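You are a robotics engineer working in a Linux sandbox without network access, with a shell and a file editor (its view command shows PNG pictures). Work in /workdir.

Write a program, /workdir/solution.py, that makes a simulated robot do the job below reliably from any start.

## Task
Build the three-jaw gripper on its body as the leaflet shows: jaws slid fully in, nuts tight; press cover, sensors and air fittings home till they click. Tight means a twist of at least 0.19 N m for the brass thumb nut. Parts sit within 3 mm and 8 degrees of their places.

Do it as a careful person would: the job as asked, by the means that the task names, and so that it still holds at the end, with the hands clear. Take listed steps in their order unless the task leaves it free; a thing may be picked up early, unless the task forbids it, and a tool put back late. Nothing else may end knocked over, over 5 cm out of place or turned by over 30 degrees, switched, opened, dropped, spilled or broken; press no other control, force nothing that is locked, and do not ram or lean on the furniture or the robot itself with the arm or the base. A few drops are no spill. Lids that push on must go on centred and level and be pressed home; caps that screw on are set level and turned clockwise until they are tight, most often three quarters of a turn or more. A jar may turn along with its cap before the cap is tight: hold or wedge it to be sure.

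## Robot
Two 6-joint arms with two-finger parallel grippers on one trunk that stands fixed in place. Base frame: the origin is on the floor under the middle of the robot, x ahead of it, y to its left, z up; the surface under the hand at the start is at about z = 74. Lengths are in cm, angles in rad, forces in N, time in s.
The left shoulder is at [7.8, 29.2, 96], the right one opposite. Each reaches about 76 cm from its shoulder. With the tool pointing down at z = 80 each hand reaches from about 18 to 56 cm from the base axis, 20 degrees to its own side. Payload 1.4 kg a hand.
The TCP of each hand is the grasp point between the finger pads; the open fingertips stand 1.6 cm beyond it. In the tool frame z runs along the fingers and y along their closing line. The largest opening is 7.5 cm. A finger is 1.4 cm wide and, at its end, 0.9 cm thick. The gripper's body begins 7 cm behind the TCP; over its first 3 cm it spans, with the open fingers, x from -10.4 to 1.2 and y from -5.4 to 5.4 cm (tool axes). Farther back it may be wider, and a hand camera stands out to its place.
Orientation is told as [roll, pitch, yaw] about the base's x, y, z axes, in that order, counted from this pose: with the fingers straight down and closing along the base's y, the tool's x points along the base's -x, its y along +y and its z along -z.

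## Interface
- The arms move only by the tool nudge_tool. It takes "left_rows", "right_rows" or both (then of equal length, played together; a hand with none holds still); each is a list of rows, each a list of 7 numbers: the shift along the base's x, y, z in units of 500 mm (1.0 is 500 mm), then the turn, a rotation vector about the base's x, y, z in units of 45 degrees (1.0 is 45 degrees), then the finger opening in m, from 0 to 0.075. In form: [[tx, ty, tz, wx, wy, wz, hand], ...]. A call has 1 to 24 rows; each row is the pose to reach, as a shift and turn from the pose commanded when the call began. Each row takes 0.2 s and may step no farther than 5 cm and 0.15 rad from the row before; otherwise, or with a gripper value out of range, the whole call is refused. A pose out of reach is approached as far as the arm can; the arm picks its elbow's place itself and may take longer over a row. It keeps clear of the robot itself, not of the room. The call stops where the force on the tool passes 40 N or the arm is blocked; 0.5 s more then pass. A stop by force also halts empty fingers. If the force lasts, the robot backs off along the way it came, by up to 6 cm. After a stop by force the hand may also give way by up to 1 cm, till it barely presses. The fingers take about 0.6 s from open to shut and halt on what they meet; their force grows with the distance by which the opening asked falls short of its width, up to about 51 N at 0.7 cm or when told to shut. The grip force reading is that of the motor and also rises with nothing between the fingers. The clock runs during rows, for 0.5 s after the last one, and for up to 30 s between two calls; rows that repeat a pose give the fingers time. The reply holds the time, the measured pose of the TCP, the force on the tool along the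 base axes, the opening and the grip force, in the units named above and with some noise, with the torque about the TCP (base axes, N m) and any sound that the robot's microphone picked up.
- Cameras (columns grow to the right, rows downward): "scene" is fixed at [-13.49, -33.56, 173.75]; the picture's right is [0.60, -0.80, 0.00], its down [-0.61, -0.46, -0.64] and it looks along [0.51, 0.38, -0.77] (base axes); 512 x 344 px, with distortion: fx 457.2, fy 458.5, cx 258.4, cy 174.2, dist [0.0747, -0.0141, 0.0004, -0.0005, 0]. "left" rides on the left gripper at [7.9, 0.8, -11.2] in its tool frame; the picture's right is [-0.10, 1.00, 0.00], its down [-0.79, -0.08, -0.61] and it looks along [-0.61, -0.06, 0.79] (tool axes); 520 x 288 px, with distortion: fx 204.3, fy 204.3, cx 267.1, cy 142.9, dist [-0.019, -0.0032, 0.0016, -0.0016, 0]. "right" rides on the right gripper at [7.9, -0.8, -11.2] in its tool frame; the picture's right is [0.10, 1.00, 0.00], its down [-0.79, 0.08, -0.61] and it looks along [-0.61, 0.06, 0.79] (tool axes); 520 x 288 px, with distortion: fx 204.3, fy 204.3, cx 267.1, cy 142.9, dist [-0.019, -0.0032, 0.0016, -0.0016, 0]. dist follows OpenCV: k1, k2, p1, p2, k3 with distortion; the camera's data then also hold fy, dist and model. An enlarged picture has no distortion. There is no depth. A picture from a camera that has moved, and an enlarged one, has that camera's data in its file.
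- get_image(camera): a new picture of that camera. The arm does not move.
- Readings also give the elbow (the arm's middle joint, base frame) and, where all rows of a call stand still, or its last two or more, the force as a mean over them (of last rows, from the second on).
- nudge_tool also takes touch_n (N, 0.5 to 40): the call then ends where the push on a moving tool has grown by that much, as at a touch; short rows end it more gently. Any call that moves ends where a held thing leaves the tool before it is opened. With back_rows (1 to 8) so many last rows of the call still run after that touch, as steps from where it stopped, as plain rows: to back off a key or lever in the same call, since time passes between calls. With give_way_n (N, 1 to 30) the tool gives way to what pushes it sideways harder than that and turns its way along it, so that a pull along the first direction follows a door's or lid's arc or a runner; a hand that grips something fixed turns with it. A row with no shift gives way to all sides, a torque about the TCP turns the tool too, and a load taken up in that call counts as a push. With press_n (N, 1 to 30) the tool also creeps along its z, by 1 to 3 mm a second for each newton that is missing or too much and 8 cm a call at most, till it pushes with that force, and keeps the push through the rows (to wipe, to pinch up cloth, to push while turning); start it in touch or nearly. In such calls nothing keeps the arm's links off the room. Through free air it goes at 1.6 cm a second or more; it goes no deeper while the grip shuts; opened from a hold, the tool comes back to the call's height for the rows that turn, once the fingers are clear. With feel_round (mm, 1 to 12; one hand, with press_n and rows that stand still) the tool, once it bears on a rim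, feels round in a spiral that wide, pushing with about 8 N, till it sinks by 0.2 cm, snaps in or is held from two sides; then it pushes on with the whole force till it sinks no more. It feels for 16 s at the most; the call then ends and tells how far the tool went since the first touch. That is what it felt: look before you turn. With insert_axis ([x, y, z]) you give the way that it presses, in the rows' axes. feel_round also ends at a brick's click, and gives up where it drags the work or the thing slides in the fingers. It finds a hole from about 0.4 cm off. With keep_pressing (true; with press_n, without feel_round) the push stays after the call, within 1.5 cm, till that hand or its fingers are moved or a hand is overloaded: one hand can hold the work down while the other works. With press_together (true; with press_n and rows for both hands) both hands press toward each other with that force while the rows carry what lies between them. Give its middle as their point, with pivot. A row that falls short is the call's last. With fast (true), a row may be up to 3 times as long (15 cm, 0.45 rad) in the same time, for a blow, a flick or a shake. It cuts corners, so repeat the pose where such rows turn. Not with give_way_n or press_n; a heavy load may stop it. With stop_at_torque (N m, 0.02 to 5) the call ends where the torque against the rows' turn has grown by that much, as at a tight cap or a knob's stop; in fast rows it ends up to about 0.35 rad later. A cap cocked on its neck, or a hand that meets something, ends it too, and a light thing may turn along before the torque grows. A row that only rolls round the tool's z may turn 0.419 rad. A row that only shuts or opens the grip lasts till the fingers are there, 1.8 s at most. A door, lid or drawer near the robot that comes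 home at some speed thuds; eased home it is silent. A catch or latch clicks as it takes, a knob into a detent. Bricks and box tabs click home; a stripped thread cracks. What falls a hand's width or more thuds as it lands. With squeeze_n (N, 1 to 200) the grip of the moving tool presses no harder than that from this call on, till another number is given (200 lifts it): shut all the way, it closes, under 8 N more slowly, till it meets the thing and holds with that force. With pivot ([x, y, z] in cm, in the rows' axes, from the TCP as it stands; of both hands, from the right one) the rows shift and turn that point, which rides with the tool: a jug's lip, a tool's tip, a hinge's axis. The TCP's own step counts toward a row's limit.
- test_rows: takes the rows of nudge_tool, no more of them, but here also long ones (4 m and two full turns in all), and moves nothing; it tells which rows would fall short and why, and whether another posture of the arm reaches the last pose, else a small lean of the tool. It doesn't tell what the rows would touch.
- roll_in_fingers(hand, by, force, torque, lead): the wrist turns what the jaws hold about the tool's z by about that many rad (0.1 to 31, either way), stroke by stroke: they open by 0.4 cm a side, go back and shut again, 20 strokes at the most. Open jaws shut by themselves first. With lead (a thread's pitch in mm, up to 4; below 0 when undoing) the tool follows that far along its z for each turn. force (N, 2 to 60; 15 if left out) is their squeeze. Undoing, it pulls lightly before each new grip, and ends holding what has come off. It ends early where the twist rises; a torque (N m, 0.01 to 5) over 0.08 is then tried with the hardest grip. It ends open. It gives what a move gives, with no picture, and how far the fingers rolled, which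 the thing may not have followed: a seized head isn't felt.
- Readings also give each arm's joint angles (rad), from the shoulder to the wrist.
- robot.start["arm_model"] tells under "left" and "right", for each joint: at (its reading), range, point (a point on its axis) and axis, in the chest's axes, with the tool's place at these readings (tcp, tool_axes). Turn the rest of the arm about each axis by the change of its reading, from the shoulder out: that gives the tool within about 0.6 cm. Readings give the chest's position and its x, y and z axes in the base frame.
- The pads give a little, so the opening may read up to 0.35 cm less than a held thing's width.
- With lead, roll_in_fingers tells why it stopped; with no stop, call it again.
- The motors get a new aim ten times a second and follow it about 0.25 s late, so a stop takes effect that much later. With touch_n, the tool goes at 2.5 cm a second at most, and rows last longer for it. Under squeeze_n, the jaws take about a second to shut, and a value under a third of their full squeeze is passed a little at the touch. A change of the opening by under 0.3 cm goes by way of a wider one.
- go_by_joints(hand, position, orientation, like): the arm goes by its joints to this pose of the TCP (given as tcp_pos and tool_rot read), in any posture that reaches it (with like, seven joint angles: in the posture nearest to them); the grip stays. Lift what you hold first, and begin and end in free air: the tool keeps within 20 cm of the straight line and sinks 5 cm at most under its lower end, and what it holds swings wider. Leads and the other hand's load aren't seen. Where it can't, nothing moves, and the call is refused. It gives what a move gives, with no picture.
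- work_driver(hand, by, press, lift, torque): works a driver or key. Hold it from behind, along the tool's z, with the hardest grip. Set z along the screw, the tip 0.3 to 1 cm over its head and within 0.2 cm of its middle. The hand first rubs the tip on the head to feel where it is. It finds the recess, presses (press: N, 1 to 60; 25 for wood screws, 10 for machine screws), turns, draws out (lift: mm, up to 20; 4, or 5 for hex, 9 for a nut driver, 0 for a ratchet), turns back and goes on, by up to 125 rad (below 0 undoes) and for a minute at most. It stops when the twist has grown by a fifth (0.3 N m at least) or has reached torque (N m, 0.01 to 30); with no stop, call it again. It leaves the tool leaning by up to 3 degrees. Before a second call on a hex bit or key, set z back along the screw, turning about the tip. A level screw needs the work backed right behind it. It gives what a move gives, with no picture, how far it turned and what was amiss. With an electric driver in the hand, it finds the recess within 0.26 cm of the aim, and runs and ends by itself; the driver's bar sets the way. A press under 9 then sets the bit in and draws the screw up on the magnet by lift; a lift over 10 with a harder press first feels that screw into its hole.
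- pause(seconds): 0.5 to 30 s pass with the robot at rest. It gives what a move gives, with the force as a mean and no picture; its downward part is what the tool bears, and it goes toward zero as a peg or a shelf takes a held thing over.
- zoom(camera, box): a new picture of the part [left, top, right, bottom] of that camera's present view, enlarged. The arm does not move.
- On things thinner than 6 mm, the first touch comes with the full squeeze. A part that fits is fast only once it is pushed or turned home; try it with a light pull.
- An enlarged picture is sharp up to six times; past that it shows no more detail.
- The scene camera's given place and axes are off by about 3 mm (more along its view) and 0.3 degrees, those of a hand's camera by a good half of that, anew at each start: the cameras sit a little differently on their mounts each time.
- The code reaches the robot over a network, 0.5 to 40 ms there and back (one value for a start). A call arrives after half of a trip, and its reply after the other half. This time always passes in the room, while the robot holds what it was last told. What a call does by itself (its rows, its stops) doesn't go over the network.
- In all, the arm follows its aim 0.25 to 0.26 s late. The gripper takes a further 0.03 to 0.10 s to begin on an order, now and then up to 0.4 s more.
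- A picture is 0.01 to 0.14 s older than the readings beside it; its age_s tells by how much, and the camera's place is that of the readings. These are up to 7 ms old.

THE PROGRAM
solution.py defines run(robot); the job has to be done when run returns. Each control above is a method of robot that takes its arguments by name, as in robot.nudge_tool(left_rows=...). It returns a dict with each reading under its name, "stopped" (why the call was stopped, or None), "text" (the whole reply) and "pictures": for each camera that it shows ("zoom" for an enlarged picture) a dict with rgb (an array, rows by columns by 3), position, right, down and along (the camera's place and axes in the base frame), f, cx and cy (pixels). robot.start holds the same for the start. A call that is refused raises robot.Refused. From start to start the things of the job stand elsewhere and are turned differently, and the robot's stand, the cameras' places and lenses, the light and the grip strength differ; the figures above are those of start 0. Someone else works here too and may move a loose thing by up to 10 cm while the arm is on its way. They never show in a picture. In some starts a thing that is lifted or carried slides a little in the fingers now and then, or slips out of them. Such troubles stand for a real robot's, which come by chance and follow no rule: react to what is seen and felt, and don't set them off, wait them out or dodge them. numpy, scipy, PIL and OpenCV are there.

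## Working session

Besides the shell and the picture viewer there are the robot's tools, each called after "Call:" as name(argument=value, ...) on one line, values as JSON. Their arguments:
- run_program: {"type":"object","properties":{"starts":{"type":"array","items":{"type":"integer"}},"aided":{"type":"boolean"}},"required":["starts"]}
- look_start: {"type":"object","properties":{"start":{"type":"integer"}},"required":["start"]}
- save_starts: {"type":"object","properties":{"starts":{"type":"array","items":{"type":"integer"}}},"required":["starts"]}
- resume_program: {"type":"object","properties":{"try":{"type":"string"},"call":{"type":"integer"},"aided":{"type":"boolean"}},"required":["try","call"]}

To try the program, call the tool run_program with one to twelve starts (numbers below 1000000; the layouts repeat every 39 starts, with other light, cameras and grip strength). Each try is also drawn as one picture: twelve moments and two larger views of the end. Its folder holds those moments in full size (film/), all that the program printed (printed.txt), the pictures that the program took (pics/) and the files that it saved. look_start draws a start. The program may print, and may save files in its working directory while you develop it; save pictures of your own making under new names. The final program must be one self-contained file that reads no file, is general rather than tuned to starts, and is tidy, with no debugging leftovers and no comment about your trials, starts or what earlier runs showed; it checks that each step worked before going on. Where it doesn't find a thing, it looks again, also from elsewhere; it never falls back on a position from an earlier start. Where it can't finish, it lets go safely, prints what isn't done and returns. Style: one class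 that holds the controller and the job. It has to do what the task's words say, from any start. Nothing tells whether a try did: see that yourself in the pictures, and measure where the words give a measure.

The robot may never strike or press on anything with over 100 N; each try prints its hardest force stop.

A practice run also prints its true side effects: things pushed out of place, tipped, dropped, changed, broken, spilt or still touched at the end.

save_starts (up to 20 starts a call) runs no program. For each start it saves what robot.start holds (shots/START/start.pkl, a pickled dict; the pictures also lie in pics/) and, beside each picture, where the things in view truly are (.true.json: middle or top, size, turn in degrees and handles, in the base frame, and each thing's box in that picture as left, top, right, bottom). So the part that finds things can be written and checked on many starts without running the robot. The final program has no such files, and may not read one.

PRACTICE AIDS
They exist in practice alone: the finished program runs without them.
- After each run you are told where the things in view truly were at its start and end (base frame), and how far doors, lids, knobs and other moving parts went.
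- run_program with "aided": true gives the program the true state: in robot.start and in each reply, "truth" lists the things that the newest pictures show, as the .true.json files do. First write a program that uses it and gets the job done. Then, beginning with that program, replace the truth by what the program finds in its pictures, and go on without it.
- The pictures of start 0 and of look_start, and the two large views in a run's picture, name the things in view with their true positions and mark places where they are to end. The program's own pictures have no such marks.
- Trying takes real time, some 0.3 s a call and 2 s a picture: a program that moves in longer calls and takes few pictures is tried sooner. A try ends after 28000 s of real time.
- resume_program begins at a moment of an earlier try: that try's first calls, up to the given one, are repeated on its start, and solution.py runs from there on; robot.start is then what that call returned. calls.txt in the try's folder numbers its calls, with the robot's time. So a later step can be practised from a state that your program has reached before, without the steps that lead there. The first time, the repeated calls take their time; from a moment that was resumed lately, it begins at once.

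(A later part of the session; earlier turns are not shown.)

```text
truly, at the end (base frame, cm): blue stepped block middle [51.7, -8.9, 80.8], turned -120.0 degrees; green grip sleeve middle [36.8, -23.6, 75.1], turned 7.0 degrees; dark steel jaw middle [52.1, -1.7, 81.1], turned 120.0 degrees; blue stepped block middle [51.5, -0.7, 80.8], turned 120.0 degrees; green grip sleeve middle [35.3, -6.8, 75.1], turned 29.0 degrees; dark steel jaw middle [57.3, -5.0, 81.1], turned 0.0 degrees; blue stepped block middle [65.1, 0.7, 75.1], turned 123.0 degrees; green grip sleeve middle [33.9, -43.0, 75.1], turned 65.0 degrees; black round cover middle [54.0, -5.0, 80.4], turned -125.0 degrees; brass thumb nut middle [69.1, -35.4, 74.7], turned 15.0 degrees; brass thumb nut middle [42.6, -38.7, 74.7], turned 123.0 degrees; brass thumb nut middle [51.4, -18.0, 74.7], turned 78.0 degrees; orange sensor middle [45.9, -29.5, 76.7], turned 133.0 degrees; orange sensor middle [40.2, -30.9, 76.7], turned -159.0 degrees; blue air fitting middle [40.9, -2.8, 76.0], turned 153.0 degrees; blue air fitting middle [67.0, -21.3, 76.0], turned 30.0 degrees
Trouble: the fingers did not close on the jaw.
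Trouble: the jaw does not enter its slot.
Trouble: the jaw does not enter its slot.
Trouble: the left arm was stopped: stopped in row 2 (left hand): the arm was blocked (hand on something outside); the commanded pose is now the measured one.
Trouble: the block is held so that it cannot be put in.
Trouble: the block cannot be gripped as planned.
Trouble: no block is found that can be gripped.
Trouble: the block is no longer where it was.
Trouble: no block is found that can be gripped.
Trouble: the block is no longer where it was.
Trouble: the block is no longer where it was.
Trouble: the block is no longer where it was.
Trouble: the block is no longer where it was.
Trouble: the block is no longer where it was.
Traceback (most recent call last):
  File "/workdir/dev/sol.py", line 1850, in do_step
    arm = self.fetch([goal for goal in goals if not goal.done], troubles)
  File "/workdir/dev/sol.py", line 1795, in fetch
    return self.deliver([part for part in self.loose if part.kind is kind], goals)
           ~~~~~~~~~~~~^^^^^^^^^^^^^^^^^^^^^^^^^^^^^^^^^^^^^^^^^^^^^^^^^^^^^^^^^^^
  File "/workdir/dev/sol.py", line 1782, in deliver
    raise Trouble(f"no {kind.name} is found that can be gripped")
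sol.Trouble: no block is found that can be gripped

During handling of the above exception, another exception occurred:

Traceback (most recent call last):
  File "solution.py", line 14, in run
    try: s.work()
         ~~~~~~^^
  File "/workdir/dev/sol.py", line 1867, in work
    self.do_step(goals)
    ~~~~~~~~~~~~^^^^^^^
  File "/workdir/dev/sol.py", line 1853, in do_step
    self.recover(trouble)
    ~~~~~~~~~~~~^^^^^^^^^
  File "solution.py", line 10, in recover
    if s.count>14: raise SystemError('too many troubles')
                   ^^^^^^^^^^^^^^^^^^^^^^^^^^^^^^^^^^^^^^
SystemError: too many troubles
real 1507 cpu 170

start 44: the program ran to its end; ended at 667 s after 589 calls; force stops 0; side effects: none; picture: runs/036_start44/film.png
truly, at the start (base frame, cm): red buffer ring middle [43.5, 26.8, 74.6], turned 113.0 degrees; steel piston middle [67.2, 35.2, 75.7], turned 107.0 degrees; dark steel jaw middle [43.6, 13.3, 76.9], turned -126.0 degrees; blue stepped block middle [31.4, 19.9, 75.1], turned 44.0 degrees; green grip sleeve middle [58.9, 13.7, 75.1], turned 142.0 degrees; dark steel jaw middle [52.7, 39.9, 76.9], turned -67.0 degrees; blue stepped block middle [44.2, 39.6, 75.1], turned -168.0 degrees; green grip sleeve middle [38.8, 14.1, 75.1], turned -180.0 degrees; dark steel jaw middle [61.5, 21.4, 76.9], turned -171.0 degrees; blue stepped block middle [50.0, 13.2, 75.1], turned -56.0 degrees; green grip sleeve middle [35.8, -38.0, 75.1], turned 93.0 degrees; black round cover middle [65.4, -8.7, 74.7], turned -109.0 degrees; brass thumb nut middle [44.4, -19.5, 74.7], turned -112.0 degrees; brass thumb nut middle [58.8, -9.1, 74.7], turned -150.0 degrees; brass thumb nut middle [65.4, -15.7, 74.7], turned -168.0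 degrees; orange sensor middle [35.6, 0.2, 76.7], turned 118.0 degrees
truly, at the end (base frame, cm): steel piston middle [48.9, 0.0, 79.1], turned 67.0 degrees; dark steel jaw middle [47.3, 2.9, 81.1], turned 120.0 degrees; blue stepped block middle [31.4, 19.9, 75.1], turned 44.0 degrees; green grip sleeve middle [58.9, 13.7, 75.1], turned 142.0 degrees; dark steel jaw middle [47.3, -2.8, 81.1], turned -120.0 degrees; blue stepped block middle [44.2, 39.6, 75.1], turned -168.0 degrees; green grip sleeve middle [38.8, 14.1, 75.1], turned -180.0 degrees; dark steel jaw middle [52.2, 0.0, 81.1], turned -1.0 degrees; blue stepped block middle [50.0, 13.2, 75.1], turned -56.0 degrees; green grip sleeve middle [35.8, -38.0, 75.1], turned 93.0 degrees; black round cover middle [65.4, -8.7, 74.7], turned -109.0 degrees; brass thumb nut middle [58.8, -9.1, 74.7], turned -150.0 degrees; brass thumb nut middle [65.4, -15.7, 74.7], turned -168.0 degrees; orange sensor middle [35.6, 0.2, 76.7], turned 118.0 degrees; blue air fitting middle [54.8, 16.0, 76.0], turned -113.0 degrees; blue air fitting middle [42.6, -8.7, 75.0], turned -161.0 degrees
Trouble: the jaw does not enter its slot.
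Trouble: the cover is no longer where it was.
Trouble: the cover is no longer where it was.
Trouble: the cover is no longer where it was.
Trouble: the cover is no longer where it was.
Trouble: the cover is no longer where it was.
Trouble: the cover is no longer where it was.
Trouble: the cover is no longer where it was.
Trouble: the cover is no longer where it was.
Trouble: the cover is no longer where it was.
Trouble: the cover is no longer where it was.
Trouble: the cover is no longer where it was.
Trouble: the cover is no longer where it was.
Trouble: the cover is no longer where it was.
Traceback (most recent call last):
  File "/workdir/dev/sol.py", line 1850, in do_step
    arm = self.fetch([goal for goal in goals if not goal.done], troubles)
  File "/workdir/dev/sol.py", line 1795, in fetch
    return self.deliver([part for part in self.loose if part.kind is kind], goals)
           ~~~~~~~~~~~~^^^^^^^^^^^^^^^^^^^^^^^^^^^^^^^^^^^^^^^^^^^^^^^^^^^^^^^^^^^
  File "/workdir/dev/sol.py", line 1783, in deliver
    plan = self.take(plan)
  File "/workdir/dev/sol.py", line 1305, in take
    plan = self.approach(plan)
  File "/workdir/dev/sol.py", line 1254, in approach
    part = self.find_again(arm, plan.part, self.over(plan, 4.0))
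  File "/workdir/dev/sol.py", line 1242, in find_again
    raise Trouble(f"the {kind.name} is no longer where it was")
sol.Trouble: the cover is no longer where it was

During handling of the above exception, another exception occurred:

Traceback (most recent call last):
  File "solution.py", line 14, in run
    try: s.work()
         ~~~~~~^^
  File "/workdir/dev/sol.py", line 1867, in work
    self.do_step(goals)
    ~~~~~~~~~~~~^^^^^^^
  File "/workdir/dev/sol.py", line 1853, in do_step
    self.recover(trouble)
    ~~~~~~~~~~~~^^^^^^^^^
  File "solution.py", line 10, in recover
    if s.count>14: raise SystemError('too many troubles')
                   ^^^^^^^^^^^^^^^^^^^^^^^^^^^^^^^^^^^^^^
SystemError: too many troubles
real 1126 cpu 108

start 75: the program ran to its end; ended at 1791 s after 1166 calls; force stops 0; side effects: tg jaw1 is still touched; picture: runs/036_start75/film.png
truly, at the start (base frame, cm): red buffer ring middle [37.8, -2.8, 74.6], turned -177.0 degrees; steel piston middle [44.6, 14.1, 75.7], turned -98.0 degrees; dark steel jaw middle [55.6, 34.4, 76.9], turned 96.0 degrees; blue stepped block middle [48.6, 6.6, 75.1], turned -166.0 degrees; green grip sleeve middle [39.1, -10.2, 75.1], turned -152.0 degrees; dark steel jaw middle [52.9, 18.5, 76.9], turned 71.0 degrees; blue stepped block middle [39.4, 23.3, 75.1], turned 123.0 degrees; green grip sleeve middle [52.5, -23.2, 75.1], turned -22.0 degrees; dark steel jaw middle [58.3, -0.9, 76.9], turned 161.0 degrees; blue stepped block middle [32.7, 13.8, 75.1], turned 40.0 degrees; green grip sleeve middle [42.6, -37.6, 75.1], turned 47.0 degrees; black round cover middle [38.7, 5.3, 74.7], turned 7.0 degrees; brass thumb nut middle [65.7, -27.5, 74.7], turned 136.0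 degrees; brass thumb nut middle [45.7, -29.7, 74.7], turned 129.0 degrees; brass thumb nut middle [46.5, -22.7, 74.7], turned -71.0 degrees; orange sensor middle [69.4, -37.2, 76.7], turned 113.0 degrees
truly, at the end (base frame, cm): steel piston middle [54.0, -10.0, 79.1], turned -121.0 degrees; dark steel jaw middle [52.4, -7.2, 81.1], turned 119.0 degrees; blue stepped block middle [48.6, 6.6, 75.1], turned -166.0 degrees; green grip sleeve middle [39.1, -10.2, 75.1], turned -152.0 degrees; dark steel jaw middle [61.8, -6.6, 83.0], turned 2.0 degrees; blue stepped block middle [39.4, 23.3, 75.1], turned 123.0 degrees; green grip sleeve middle [52.5, -23.2, 75.1], turned -22.0 degrees; dark steel jaw middle [52.4, -12.8, 81.1], turned -121.0 degrees; blue stepped block middle [32.7, 13.8, 75.1], turned 40.0 degrees; green grip sleeve middle [42.6, -37.6, 75.1], turned 47.0 degrees; black round cover middle [38.7, 5.3, 74.7], turned 7.0 degrees; brass thumb nut middle [65.7, -27.5, 74.7], turned 136.0 degrees; brass thumb nut middle [45.7, -29.7, 74.7], turned 129.0 degrees; brass thumb nut middle [46.5, -22.7, 74.7], turned -71.0 degrees; orange sensor middle [69.4, -37.2, 76.7], turned 113.0 degrees; orange sensor middle [47.2, -42.5, 76.7], turned 146.0 degrees
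Trouble: the fingers did not close on the jaw.
Trouble: the jaw does not enter its slot.
Trouble: the jaw does not enter its slot.
Trouble: the jaw does not enter its slot.
Trouble: the jaw does not enter its slot.
Trouble: the jaw does not enter its slot.
Trouble: the jaw does not enter its slot.
Trouble: the jaw does not enter its slot.
Trouble: the jaw does not enter its slot.
Trouble: the jaw has slipped out of the fingers.
Trouble: the jaw has slipped out of the fingers.
Trouble: the jaw does not enter its slot.
Trouble: the jaw does not enter its slot.
Trouble: the jaw does not enter its slot.
Traceback (most recent call last):
  File "/workdir/dev/sol.py", line 1850, in do_step
    arm = self.fetch([goal for goal in goals if not goal.done], troubles)
  File "/workdir/dev/sol.py", line 1795, in fetch
    return self.deliver([part for part in self.loose if part.kind is kind], goals)
           ~~~~~~~~~~~~^^^^^^^^^^^^^^^^^^^^^^^^^^^^^^^^^^^^^^^^^^^^^^^^^^^^^^^^^^^
  File "/workdir/dev/sol.py", line 1788, in deliver
    self.put_in(plan.arm, self.bring(plan.arm, goals))
    ~~~~~~~~~~~^^^^^^^^^^^^^^^^^^^^^^^^^^^^^^^^^^^^^^^
  File "/workdir/dev/sol.py", line 1765, in put_in
    goal.skill(arm, goal)
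    ~~~~~~~~~~^^^^^^^^^^^
  File "/workdir/dev/sol.py", line 1584, in slide_in
    raise Trouble("the jaw does not enter its slot")
sol.Trouble: the jaw does not enter its slot

During handling of the above exception, another exception occurred:

Traceback (most recent call last):
  File "solution.py", line 14, in run
    try: s.work()
         ~~~~~~^^
  File "/workdir/dev/sol.py", line 1867, in work
    self.do_step(goals)
    ~~~~~~~~~~~~^^^^^^^
  File "/workdir/dev/sol.py", line 1853, in do_step
    self.recover(trouble)
    ~~~~~~~~~~~~^^^^^^^^^
  File "solution.py", line 10, in recover
    if s.count>14: raise SystemError('too many troubles')
                   ^^^^^^^^^^^^^^^^^^^^^^^^^^^^^^^^^^^^^^
SystemError: too many troubles
real 2439 cpu 188
```

```bash
cd /workdir; ls; ls runs | tail -20; wc -l src/*.py; cat dev/quick.py | tail -60
```

```text
dev
pics
runs
shots
solution.py
src
start0
tmp
033_start26
033_start27
033_start35
033_start38
033_start4
033_start7
034_start27
035_start13
036_start44
036_start46
036_start49
036_start52
036_start55
036_start60
036_start65
036_start66
036_start71
036_start74
036_start75
036_start77
   260 src/a_geom.py
    83 src/b_parts.py
   243 src/c_vision.py
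    88 src/d_detect.py
   351 src/e_robot.py
   373 src/f_map.py
   329 src/g_skills.py
   158 src/h_job.py
  1885 total
import sys; sys.path.insert(0,'/workdir/dev')
from harness import *
class Quick(Dbg):
    count=0
    def tighten(s,nut):
        if nut.goal.slot==0: return super().tighten(nut)
        nut.tight=True; return [a for a in s.arms if not a.parked][0]
    def recover(s,t):
        s.count+=1
        if s.count>14: raise SystemError('too many troubles')
        super().recover(t)
def run(robot):
    s=Quick(robot)
    try: s.work()
    except Exception: traceback.print_exc(file=sys.stdout)
    s.close()
```

```bash
cd /workdir; cat src/g_skills.py
```

```text
    # ---- seeing the work

    def stack(self, slot):
        return [part for part in self.built if slot is not None and part.goal.slot == slot]

    def find_stack(self, view, B, stack):
        """The pose of a jaw with what is on it, which may have slid out of its slot a little."""
        foot, shift = stack[0].goal.seat, B @ inv(self.body)
        shape = mesh([s for p in stack for s in placed(p.kind.shape.solids, inv(foot) @ p.goal.seat)])
        others = [(BODY, B)] + [(p.kind.shape, shift @ p.T) for p in self.loose + self.built if p not in stack]
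        last = (inv(self.body @ foot) @ stack[0].T)[0, 3]
        T, support = B @ foot, 0.0
        for out in sorted(np.arange(0, 3.3, 0.25), key=lambda x: abs(x - last)):
            fit = track(view, shape, B @ foot @ pose((out, 0, 0)), (0.3, 0.06, 0.04, 0.005, 0.005, 0.015), others,
                        (6, 4, 3, 2), 3)
            T, support = max((T, support), fit, key=lambda f: f[1])
            if support > 0.7 and abs(out - last) > 0.25:
                break
        self.show(view, "stack", [(shape, T)], support, twist(inv(B @ foot) @ T))
        if support < 0.25:
            raise Trouble("a jaw is not seen well")
        for part in stack:
            part.T = inv(shift) @ T @ inv(foot) @ part.goal.seat
        return T

    def sight(self, arm, goal):
        """Looks at a goal. Returns the view, and the body's and the seat's pose as this view has them."""
        marks = [apply(goal.seat, (0, 0, 0)), apply(goal.seat, (0, 0, goal.entry))]
        marks += [BODY_TOP * UP] * (goal.slot is not None)
        view = self.look(arm, apply(self.body, np.array(marks)), 3.5)
        stack = self.stack(goal.slot)
        firm = [part for part in self.built if part.goal.done and part not in stack]
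        work = mesh(BODY.solids + [s for p in firm for s in placed(p.kind.shape.solids, inv(self.body) @ p.T)])
        others = [(p.kind.shape, p.T) for p in self.loose + self.built if p not in firm]
        fits = [track(view, work, T, (0.3, 0.3, 0.3, 0.01, 0.01, 0.01), others, (8, 5, 3, 2, 2), prior=self.body)
                for T in [self.body] + slide(view, work, [self.body], 40, others)]
        B, support = max(fits, key=lambda fit: fit[1] - 0.1 * norm(fit[0][:3, 3] - self.body[:3, 3]))
        self.show(view, "body", [(work, B)], support, twist(inv(self.body) @ B))
        if support < 0.38:
            raise Trouble("the body is not seen well")
        below = [part for part in stack if part.goal is not goal]
        if not below:
            return view, B, B @ goal.seat
        return view, B, self.find_stack(view, B, below) @ inv(below[0].goal.seat) @ goal.seat

    def locate(self, arm, part):
        """Finds a part that has been put in. Returns its pose as the view has it, and its twist from its seat."""
        goal, shape = part.goal, part.kind.shape
        view, B, seat = self.sight(arm, goal)
        others = [(other, B @ inv(self.body) @ T) for other, T in self.things(part)]
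        shifts = [(x, 0, 0) for x in np.arange(0, 4.1, 0.4)] if part.kind is JAW else [
            (0, 0, z) for z in np.arange(0, goal.entry + 0.1, 0.35)]
        fits = [track(view, shape, T, (0.15, 0.15, 0.2, 0.04, 0.04, 0.08), others, (8, 5, 3, 2, 2), 3)
                for T in seat @ pose(shifts)]
        T, support = max(fits, key=lambda fit: fit[1] - 0.03 * norm(fit[0][:3, 3] - seat[:3, 3]))
        miss = twist(inv(seat) @ T) * (1, 1, 1, 1, 1, not part.kind.axial)
        self.show(view, "done", [(shape, T)], part.kind.name, support, miss)
        if support < 0.35:
            return None, None
        part.T = self.body @ inv(B) @ T
        return T, miss

    def view_of(self, goal, turn):
        """Brings a camera to see a goal; each turn gives another view. Returns the arm."""
        middle = apply(self.body @ goal.seat, (0, 0, 1.0))
        choices = [(abs(q[5] - 0.7 * (-1) ** turn * (turn > 0)) + 0.05 * norm(middle - arm.base), arm, X)
                   for arm in self.arms for away in (18, 21, 24)
                   for X, q in zip(*self.viewpoints(arm, middle, away, (0.2, 0.35, 0.5)))]
        if not choices:
            raise Trouble(f"no view of the {goal.kind.name}")
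        _, arm, X = min(choices, key=lambda choice: choice[0])
        self.travel(arm, X)
        return arm

    # ---- putting parts in

    def line_up(self, arm, goal, over):
        """Measures the held part and its seat, and comes to rest with the part at this pose from the seat."""
        self.measure_held(arm)
        seat = self.sight(arm, goal)[2]
        self.carry(arm, seat @ over, speed=6, shake=1.0)
        self.measure_held(arm)
        return self.sight(arm, goal)[2]

    def dips(self, arm, goal):
        """Dips the held part at its hole or stud again and again, each time allowing for the last miss.

        Whenever it may have entered, this yields the seat and the pose that the part was aimed at."""
        for aims in ([(0, 0), (0, 0)], [(0, 0), (0.12, 0), (-0.12, 0)], [(0, 0), (0, 0.12), (0, -0.12)]):
            seat, shift = self.line_up(arm, goal, lift(goal.entry + 0.8)), np.zeros(3)
            for aim in aims:
                mouth = seat @ pose((*aim, goal.entry))
                for _ in range(4):
                    self.carry(arm, mouth @ pose(shift + 0.7 * UP), mouth @ pose(shift - 0.7 * UP), speed=1.5)
                    miss = self.off(arm, mouth)
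                    self.log("dip", aim, miss)
                    if miss[2] < (-0.12 if goal.kind is NUT else -0.34) or norm(miss[:2]) < 0.09:
                        yield seat, mouth @ pose(shift - 0.7 * UP)
                        break
                    shift[:2] -= 0.6 * np.clip(miss[:2], -0.4, 0.4)
            self.carry(arm, seat @ lift(goal.entry + 2.0), speed=4)
        raise Trouble(f"the {goal.kind.name} does not go in")

    def enter_hole(self, arm, goal, push):
        """Finds the hole or stud, so that the held part sinks under this push. Returns the seat."""
        for seat, aim in self.dips(arm, goal):
            self.carry(arm, aim @ lift(-0.15), speed=1.5, force=-push * UP)
            self.log("probe", self.off(arm, seat @ lift(goal.entry)))
            if self.off(arm, seat)[2] < goal.entry - min(0.36 + 0.17 * push, 0.68):
                return seat

    def lower_in(self, arm, goal):
        """Lowers the held part into the bore or onto a stud, and lets it go."""
        seat = self.enter_hole(arm, goal, 0.0 if goal.kind is RING else 1.0)
        force = seat[:3, :3] @ (-0.5 * (goal.slot is not None), 0, -1.5)
        for k in range(9):
            height = self.off(arm, seat)[2]
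            if height < goal.release + 0.05:
                break
            self.carry(arm, seat @ lift(max(height - 1.5, goal.release - 0.1)), speed=2, force=force, shake=0.5 * (k > 3))
            self.log("lower", self.off(arm, seat))
        if self.off(arm, seat)[2] > goal.release + 0.6:
            raise Trouble(f"the {goal.kind.name} sticks on its way down")
        self.relax(arm)
        self.let_go(arm)

    def press_in(self, arm, goal):
        """Presses the held part in, harder and harder, till it clicks."""
        self.clicked = False
        seat = self.enter_hole(arm, goal, 1.0 if goal.kind is COVER else 6.0)
        for push in (4, 7, 10, 14, 18, 22, 25)[goal.kind is not COVER:]:
            if self.clicked:
                break
            self.carry(arm, seat @ lift(max(self.off(arm, seat)[2] - 0.3, 0)), speed=2, force=-push * UP)
            self.log("press", push, self.off(arm, seat))
        if not self.clicked:
            raise Trouble(f"the {goal.kind.name} does not click")
        goal.clicked = True
        self.relax(arm)
        self.let_go(arm)

    def push_jaw(self, arm, seat):
        """Slides the held jaw on till it is home. The push is aimed at its foot, so that it doesn't tilt and jam."""
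        inward = -seat[:3, 0]
        for k in range(8):
            out = self.off(arm, seat)[0]
            last = out < 0.9
            self.carry(arm, seat @ pose((max(out - 1.5, 0), 0, 0)), speed=1.5, force=inward * (3 if last else 2),
                       shake=0.6 * (last or k > 3))
            self.log("push", self.off(arm, seat), twist(inv(seat) @ arm.tool @ arm.held.T)[3:])
            if last and self.off(arm, seat)[0] < 0.1:
                break
        for push in (1.5, 0.5):
            self.move(arm, arm.tool, force=push * inward)

    def wriggle(self, arm, aim, force):
        """Sways and rolls the held jaw about an aim under a light push, so that its nose finds the slot."""
        t = np.linspace(0, 4 * np.pi, 40)
        sway = pose(np.c_[0 * t, 0.4 * np.sin(t), 0.15 * np.sin(2.5 * t)], np.c_[0.02 * np.sin(t / 2), 0 * t, 0 * t])
        self.carry(arm, *aim @ sway, speed=1.4, force=aim[:3, :3] @ force)

    def slide_in(self, arm, goal):
        """Sets the held jaw's nose against the body over its slot, lets it down on the ledge and slides it in."""
        for rolls in ((0, 0), (0, 0.03, -0.03), (0, -0.05, 0.05)):
            seat, aside = self.line_up(arm, goal, pose((MOUTH + 0.2, 0, 0.7))), 0.0
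            for out in (MOUTH, FACE):
                self.carry(arm, seat @ pose((out, aside, 0.6)), speed=1.5, shake=0.6)
                aside -= 0.6 * np.clip(self.off(arm, seat, NOSE)[1], -0.4, 0.4)
            self.carry(arm, seat @ pose((FACE, aside, -0.2)), speed=1.5, force=seat[:3, :3] @ (-0.5, 0, -2))
            self.log("land", self.off(arm, seat, NOSE), twist(inv(seat) @ arm.tool @ arm.held.T)[3:])
            for k, roll in enumerate((None, *rolls)):
                aim, force = seat @ pose((FACE - 0.9, aside, -0.1), (roll or 0, 0, 0)), (-1.5, 0, -1.5 - 0.5 * k)
                if roll is None:
                    self.carry(arm, aim, speed=1.5, force=seat[:3, :3] @ force)
                else:
                    self.wriggle(arm, aim, force)
                self.log("nose", roll, self.off(arm, seat, NOSE), twist(inv(seat) @ arm.tool @ arm.held.T)[3:])
                if self.off(arm, seat, NOSE)[0] < FACE - 0.55:
                    break
            self.measure_held(arm)
            if self.off(arm, seat, NOSE)[0] < FACE - 0.55:
                self.push_jaw(arm, seat)
                self.let_go(arm, 1.0)
                return
            self.back_out(arm, goal)
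        raise Trouble("the jaw does not enter its slot")

    def start_nut(self, arm, goal):
        """Sets the held nut level on its stud, starts it on the thread and lets it go."""
        for seat, _ in self.dips(arm, goal):
            self.measure_held(arm)
            seat = self.sight(arm, goal)[2]
            miss = self.off(arm, seat)
            self.log("perch", miss)
            across = seat[:3, :2] @ miss[:2] @ arm.tool[:3, 1]
            if abs(across) < 0.14 and norm(miss[:2]) < 0.27 and miss[2] < goal.entry - 0.05:
                poses = pose(seat[:3, 3]) @ about(2, -np.arange(0, 1.3, 0.2)) @ pose(-seat[:3, 3]) @ arm.tool
                free = np.cumprod(backward(arm, poses)[1] > 0.03).astype(bool)
                self.move(arm, arm.tool, *poses[free], force=seat[:3, :3] @ (-0.5, 0, -2))
                self.relax(arm)
                self.let_go(arm, 1.2, 3.0)
                return

    def back_out(self, arm, goal):
        """Takes the held part out of its slot or hole, or off its stud."""
        seat = self.body @ goal.seat
        self.relax(arm)
        out, _, height = self.off(arm, seat)
        if goal.kind is JAW and height < 1 and out < MOUTH + 0.5:
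            self.move(arm, pose((MOUTH + 0.6 - out) * seat[:3, 0]) @ arm.tool, speed=2, force=1.5 * seat[:3, 0])
        self.move(arm, lift(max(goal.entry + 2.5 - height, 0.5)) @ arm.tool, speed=3)

    # ---- finishing what has been put in

    def regrip(self, part):
        """Grips a part that is on the body. Returns the arm."""
        grips = self.grips(part.kind)
        cost, poses = self.options(part.kind, grips, rise(part.T), 1.2, part)
        a, g = np.unravel_index((cost + grips.dislike).argmin(), cost.shape)
        if not np.isfinite(cost[a, g]):
            raise Trouble(f"the {part.kind.name} cannot be gripped again")
        plan = Rec(arm=self.arms[a], part=part, take=poses[a, g], width=grips.widths[g])
        plan.arm.opening = plan.width + 1.2
        self.travel(plan.arm, lift(5) @ plan.take)
        self.close_on(plan)
        return plan.arm

    def slide_home(self, slot):
        """Grips the topmost part on a jaw and pushes the jaw fully in."""
        stack = self.stack(slot)
        arm = self.regrip(stack[-1])
        width, arm.held = arm.held.width, None
        view, B, seat = self.sight(arm, stack[0].goal)
        arm.held = Rec(kind=JAW, T=inv(arm.tool) @ self.find_stack(view, B, stack), width=width)
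        try:
            self.push_jaw(arm, seat)
        finally:
            self.let_go(arm, 1.2)
        return arm

    def stroke(self, arm, nut):
        """The longest free clockwise sweep of the tool round a nut, as turns of the tool a tenth of a rad apart."""
        best, things = [], self.things(nut)
        for pitch in (0.15, 0.0, 0.3, -0.15, 0.45, 0.6, 0.75, -0.3):
            turns = leaning(-np.arange(0, 4 * np.pi, 0.1), pitch)
            poses = tool_at(apply(nut.T, NUT_GRIP) + np.array([[[0, 0, 3]], [[0, 0, 0]]]), turns, PAD)
            free = (backward(arm, poses)[1].min(0) > 0.13) & (self.clearance(None, poses[1], 3.7, things) > 0.5)
            for first, last in np.flatnonzero(np.diff(np.r_[0, free, 0])).reshape(-1, 2):
                best = turns[first:last] if last - first > len(best) + 3 else best
        return best

    def turn_nut(self, arm, poses, inward, pace, idle):
        """One stroke with the nut gripped, in pieces that get short once the twist grows. Idle collects the
        readings of the free turning. Returns how many of the poses were used, and whether the nut is tight."""
        done, twists = 0, [0.0] * 8
        while done < len(poses) - 1:
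            piece = poses[done + 1:done + 1 + pace]
            done += len(piece)
            self.move(arm, *piece, force=0.7 * inward - UP)
            reading = (arm.torque + np.cross(arm.tool[:3, 3] - apply(arm.tool, PAD), arm.force) / 100)[2]
            twists.append(reading - np.median(idle))
            self.log("twist", done, reading, twists[-1]) if twists[-1] > 0.09 else None
            if min(twists[-2:]) > 2 * TIGHT or min(twists[-3:]) > 1.45 * TIGHT or np.median(twists[-8:]) > 1.3 * TIGHT:
                return done, True
            if twists[-1] > 0.1:
                pace = 1
            else:
                idle.append(reading)
                pace = max(pace, 3)
        return done, False

    def tighten(self, nut):
        """Turns a nut down stroke by stroke till it is tight on its sleeve. Returns the arm."""
        arm, turns = max(((arm, self.stroke(arm, nut)) for arm in self.arms),
                         key=lambda choice: len(choice[1]) * (1.0 if choice[0].parked else 1.3))
        self.log("stroke", arm.hand, len(turns), len(turns) and np.degrees(np.arcsin(-turns[0][2, 0])))
        if len(turns) < 5:
            raise Trouble("there is no room to turn a nut")
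        inward, idle = -(self.body @ nut.goal.seat)[:3, 0], [0.1] * 3
        arm.opening = 3.7
        self.travel(arm, tool_at(apply(nut.T, NUT_GRIP) + 3 * UP, turns[0], PAD))
        for _ in range(600 // len(turns)):
            T, miss = self.locate(arm, nut)
            if T is None or norm(miss[:2]) > 0.4:
                raise Trouble("the nut is not seen on its stud")
            poses = tool_at(apply(T, NUT_GRIP), turns, PAD)
            self.reach(arm, poses[0])
            self.pinch(arm, NUT.holds[0][1], NUT)
            done, tight = self.turn_nut(arm, poses, inward, 13 if miss[2] > 0.3 else 3, idle)
            if tight and miss[2] < 0.4:
                for push in (2.5, 1.5, 0.5):
                    self.move(arm, arm.tool, force=push * inward)
                self.let_go(arm, 1.3, 3.0)
                nut.tight = True
                return arm
            if tight:
                self.move(arm, *poses[done::-1])
                done = 0
            self.relax(arm)
            self.grip(arm, 3.7, 2)
            self.move(arm, *poses[done::-1])
        raise Trouble("a nut does not get tight")

    def finish(self, part, arm=None):
        """Checks a part that has been put in and does one thing that it still needs. Returns the arm that did it,
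        or None if nothing is left to do."""
        goal = part.goal
        for turn in range(3):
            arm = self.view_of(goal, turn) if turn or arm is None else arm
            T, miss = self.locate(arm, part)
            if T is not None or goal.clicked:
                break
        else:
            self.built.remove(part)
            raise Trouble(f"the {part.kind.name} is not in its place")
        if part.kind is NUT and not part.tight and norm(miss[:2]) < 0.4:
            return self.tighten(part)
        if goal.clicked or part.kind is JAW or part.tight or (
                goal.skill != self.press_in and norm(miss[:3]) < 0.3 and norm(miss[3:]) < 0.13):
            out = (inv(self.body @ goal.seat) @ self.stack(goal.slot)[0].T)[0, 3] if goal.slot is not None else 0.0
            if out > (0.18 if part.kind in (JAW, NUT) else 0.6):
                return self.slide_home(goal.slot)
            part.T = self.body @ goal.seat @ pose((max(out, 0), 0, 0))
            return None
        arm = self.regrip(part)
        self.built.remove(part)
        self.put_in(arm, goal, True)
        return arm
```

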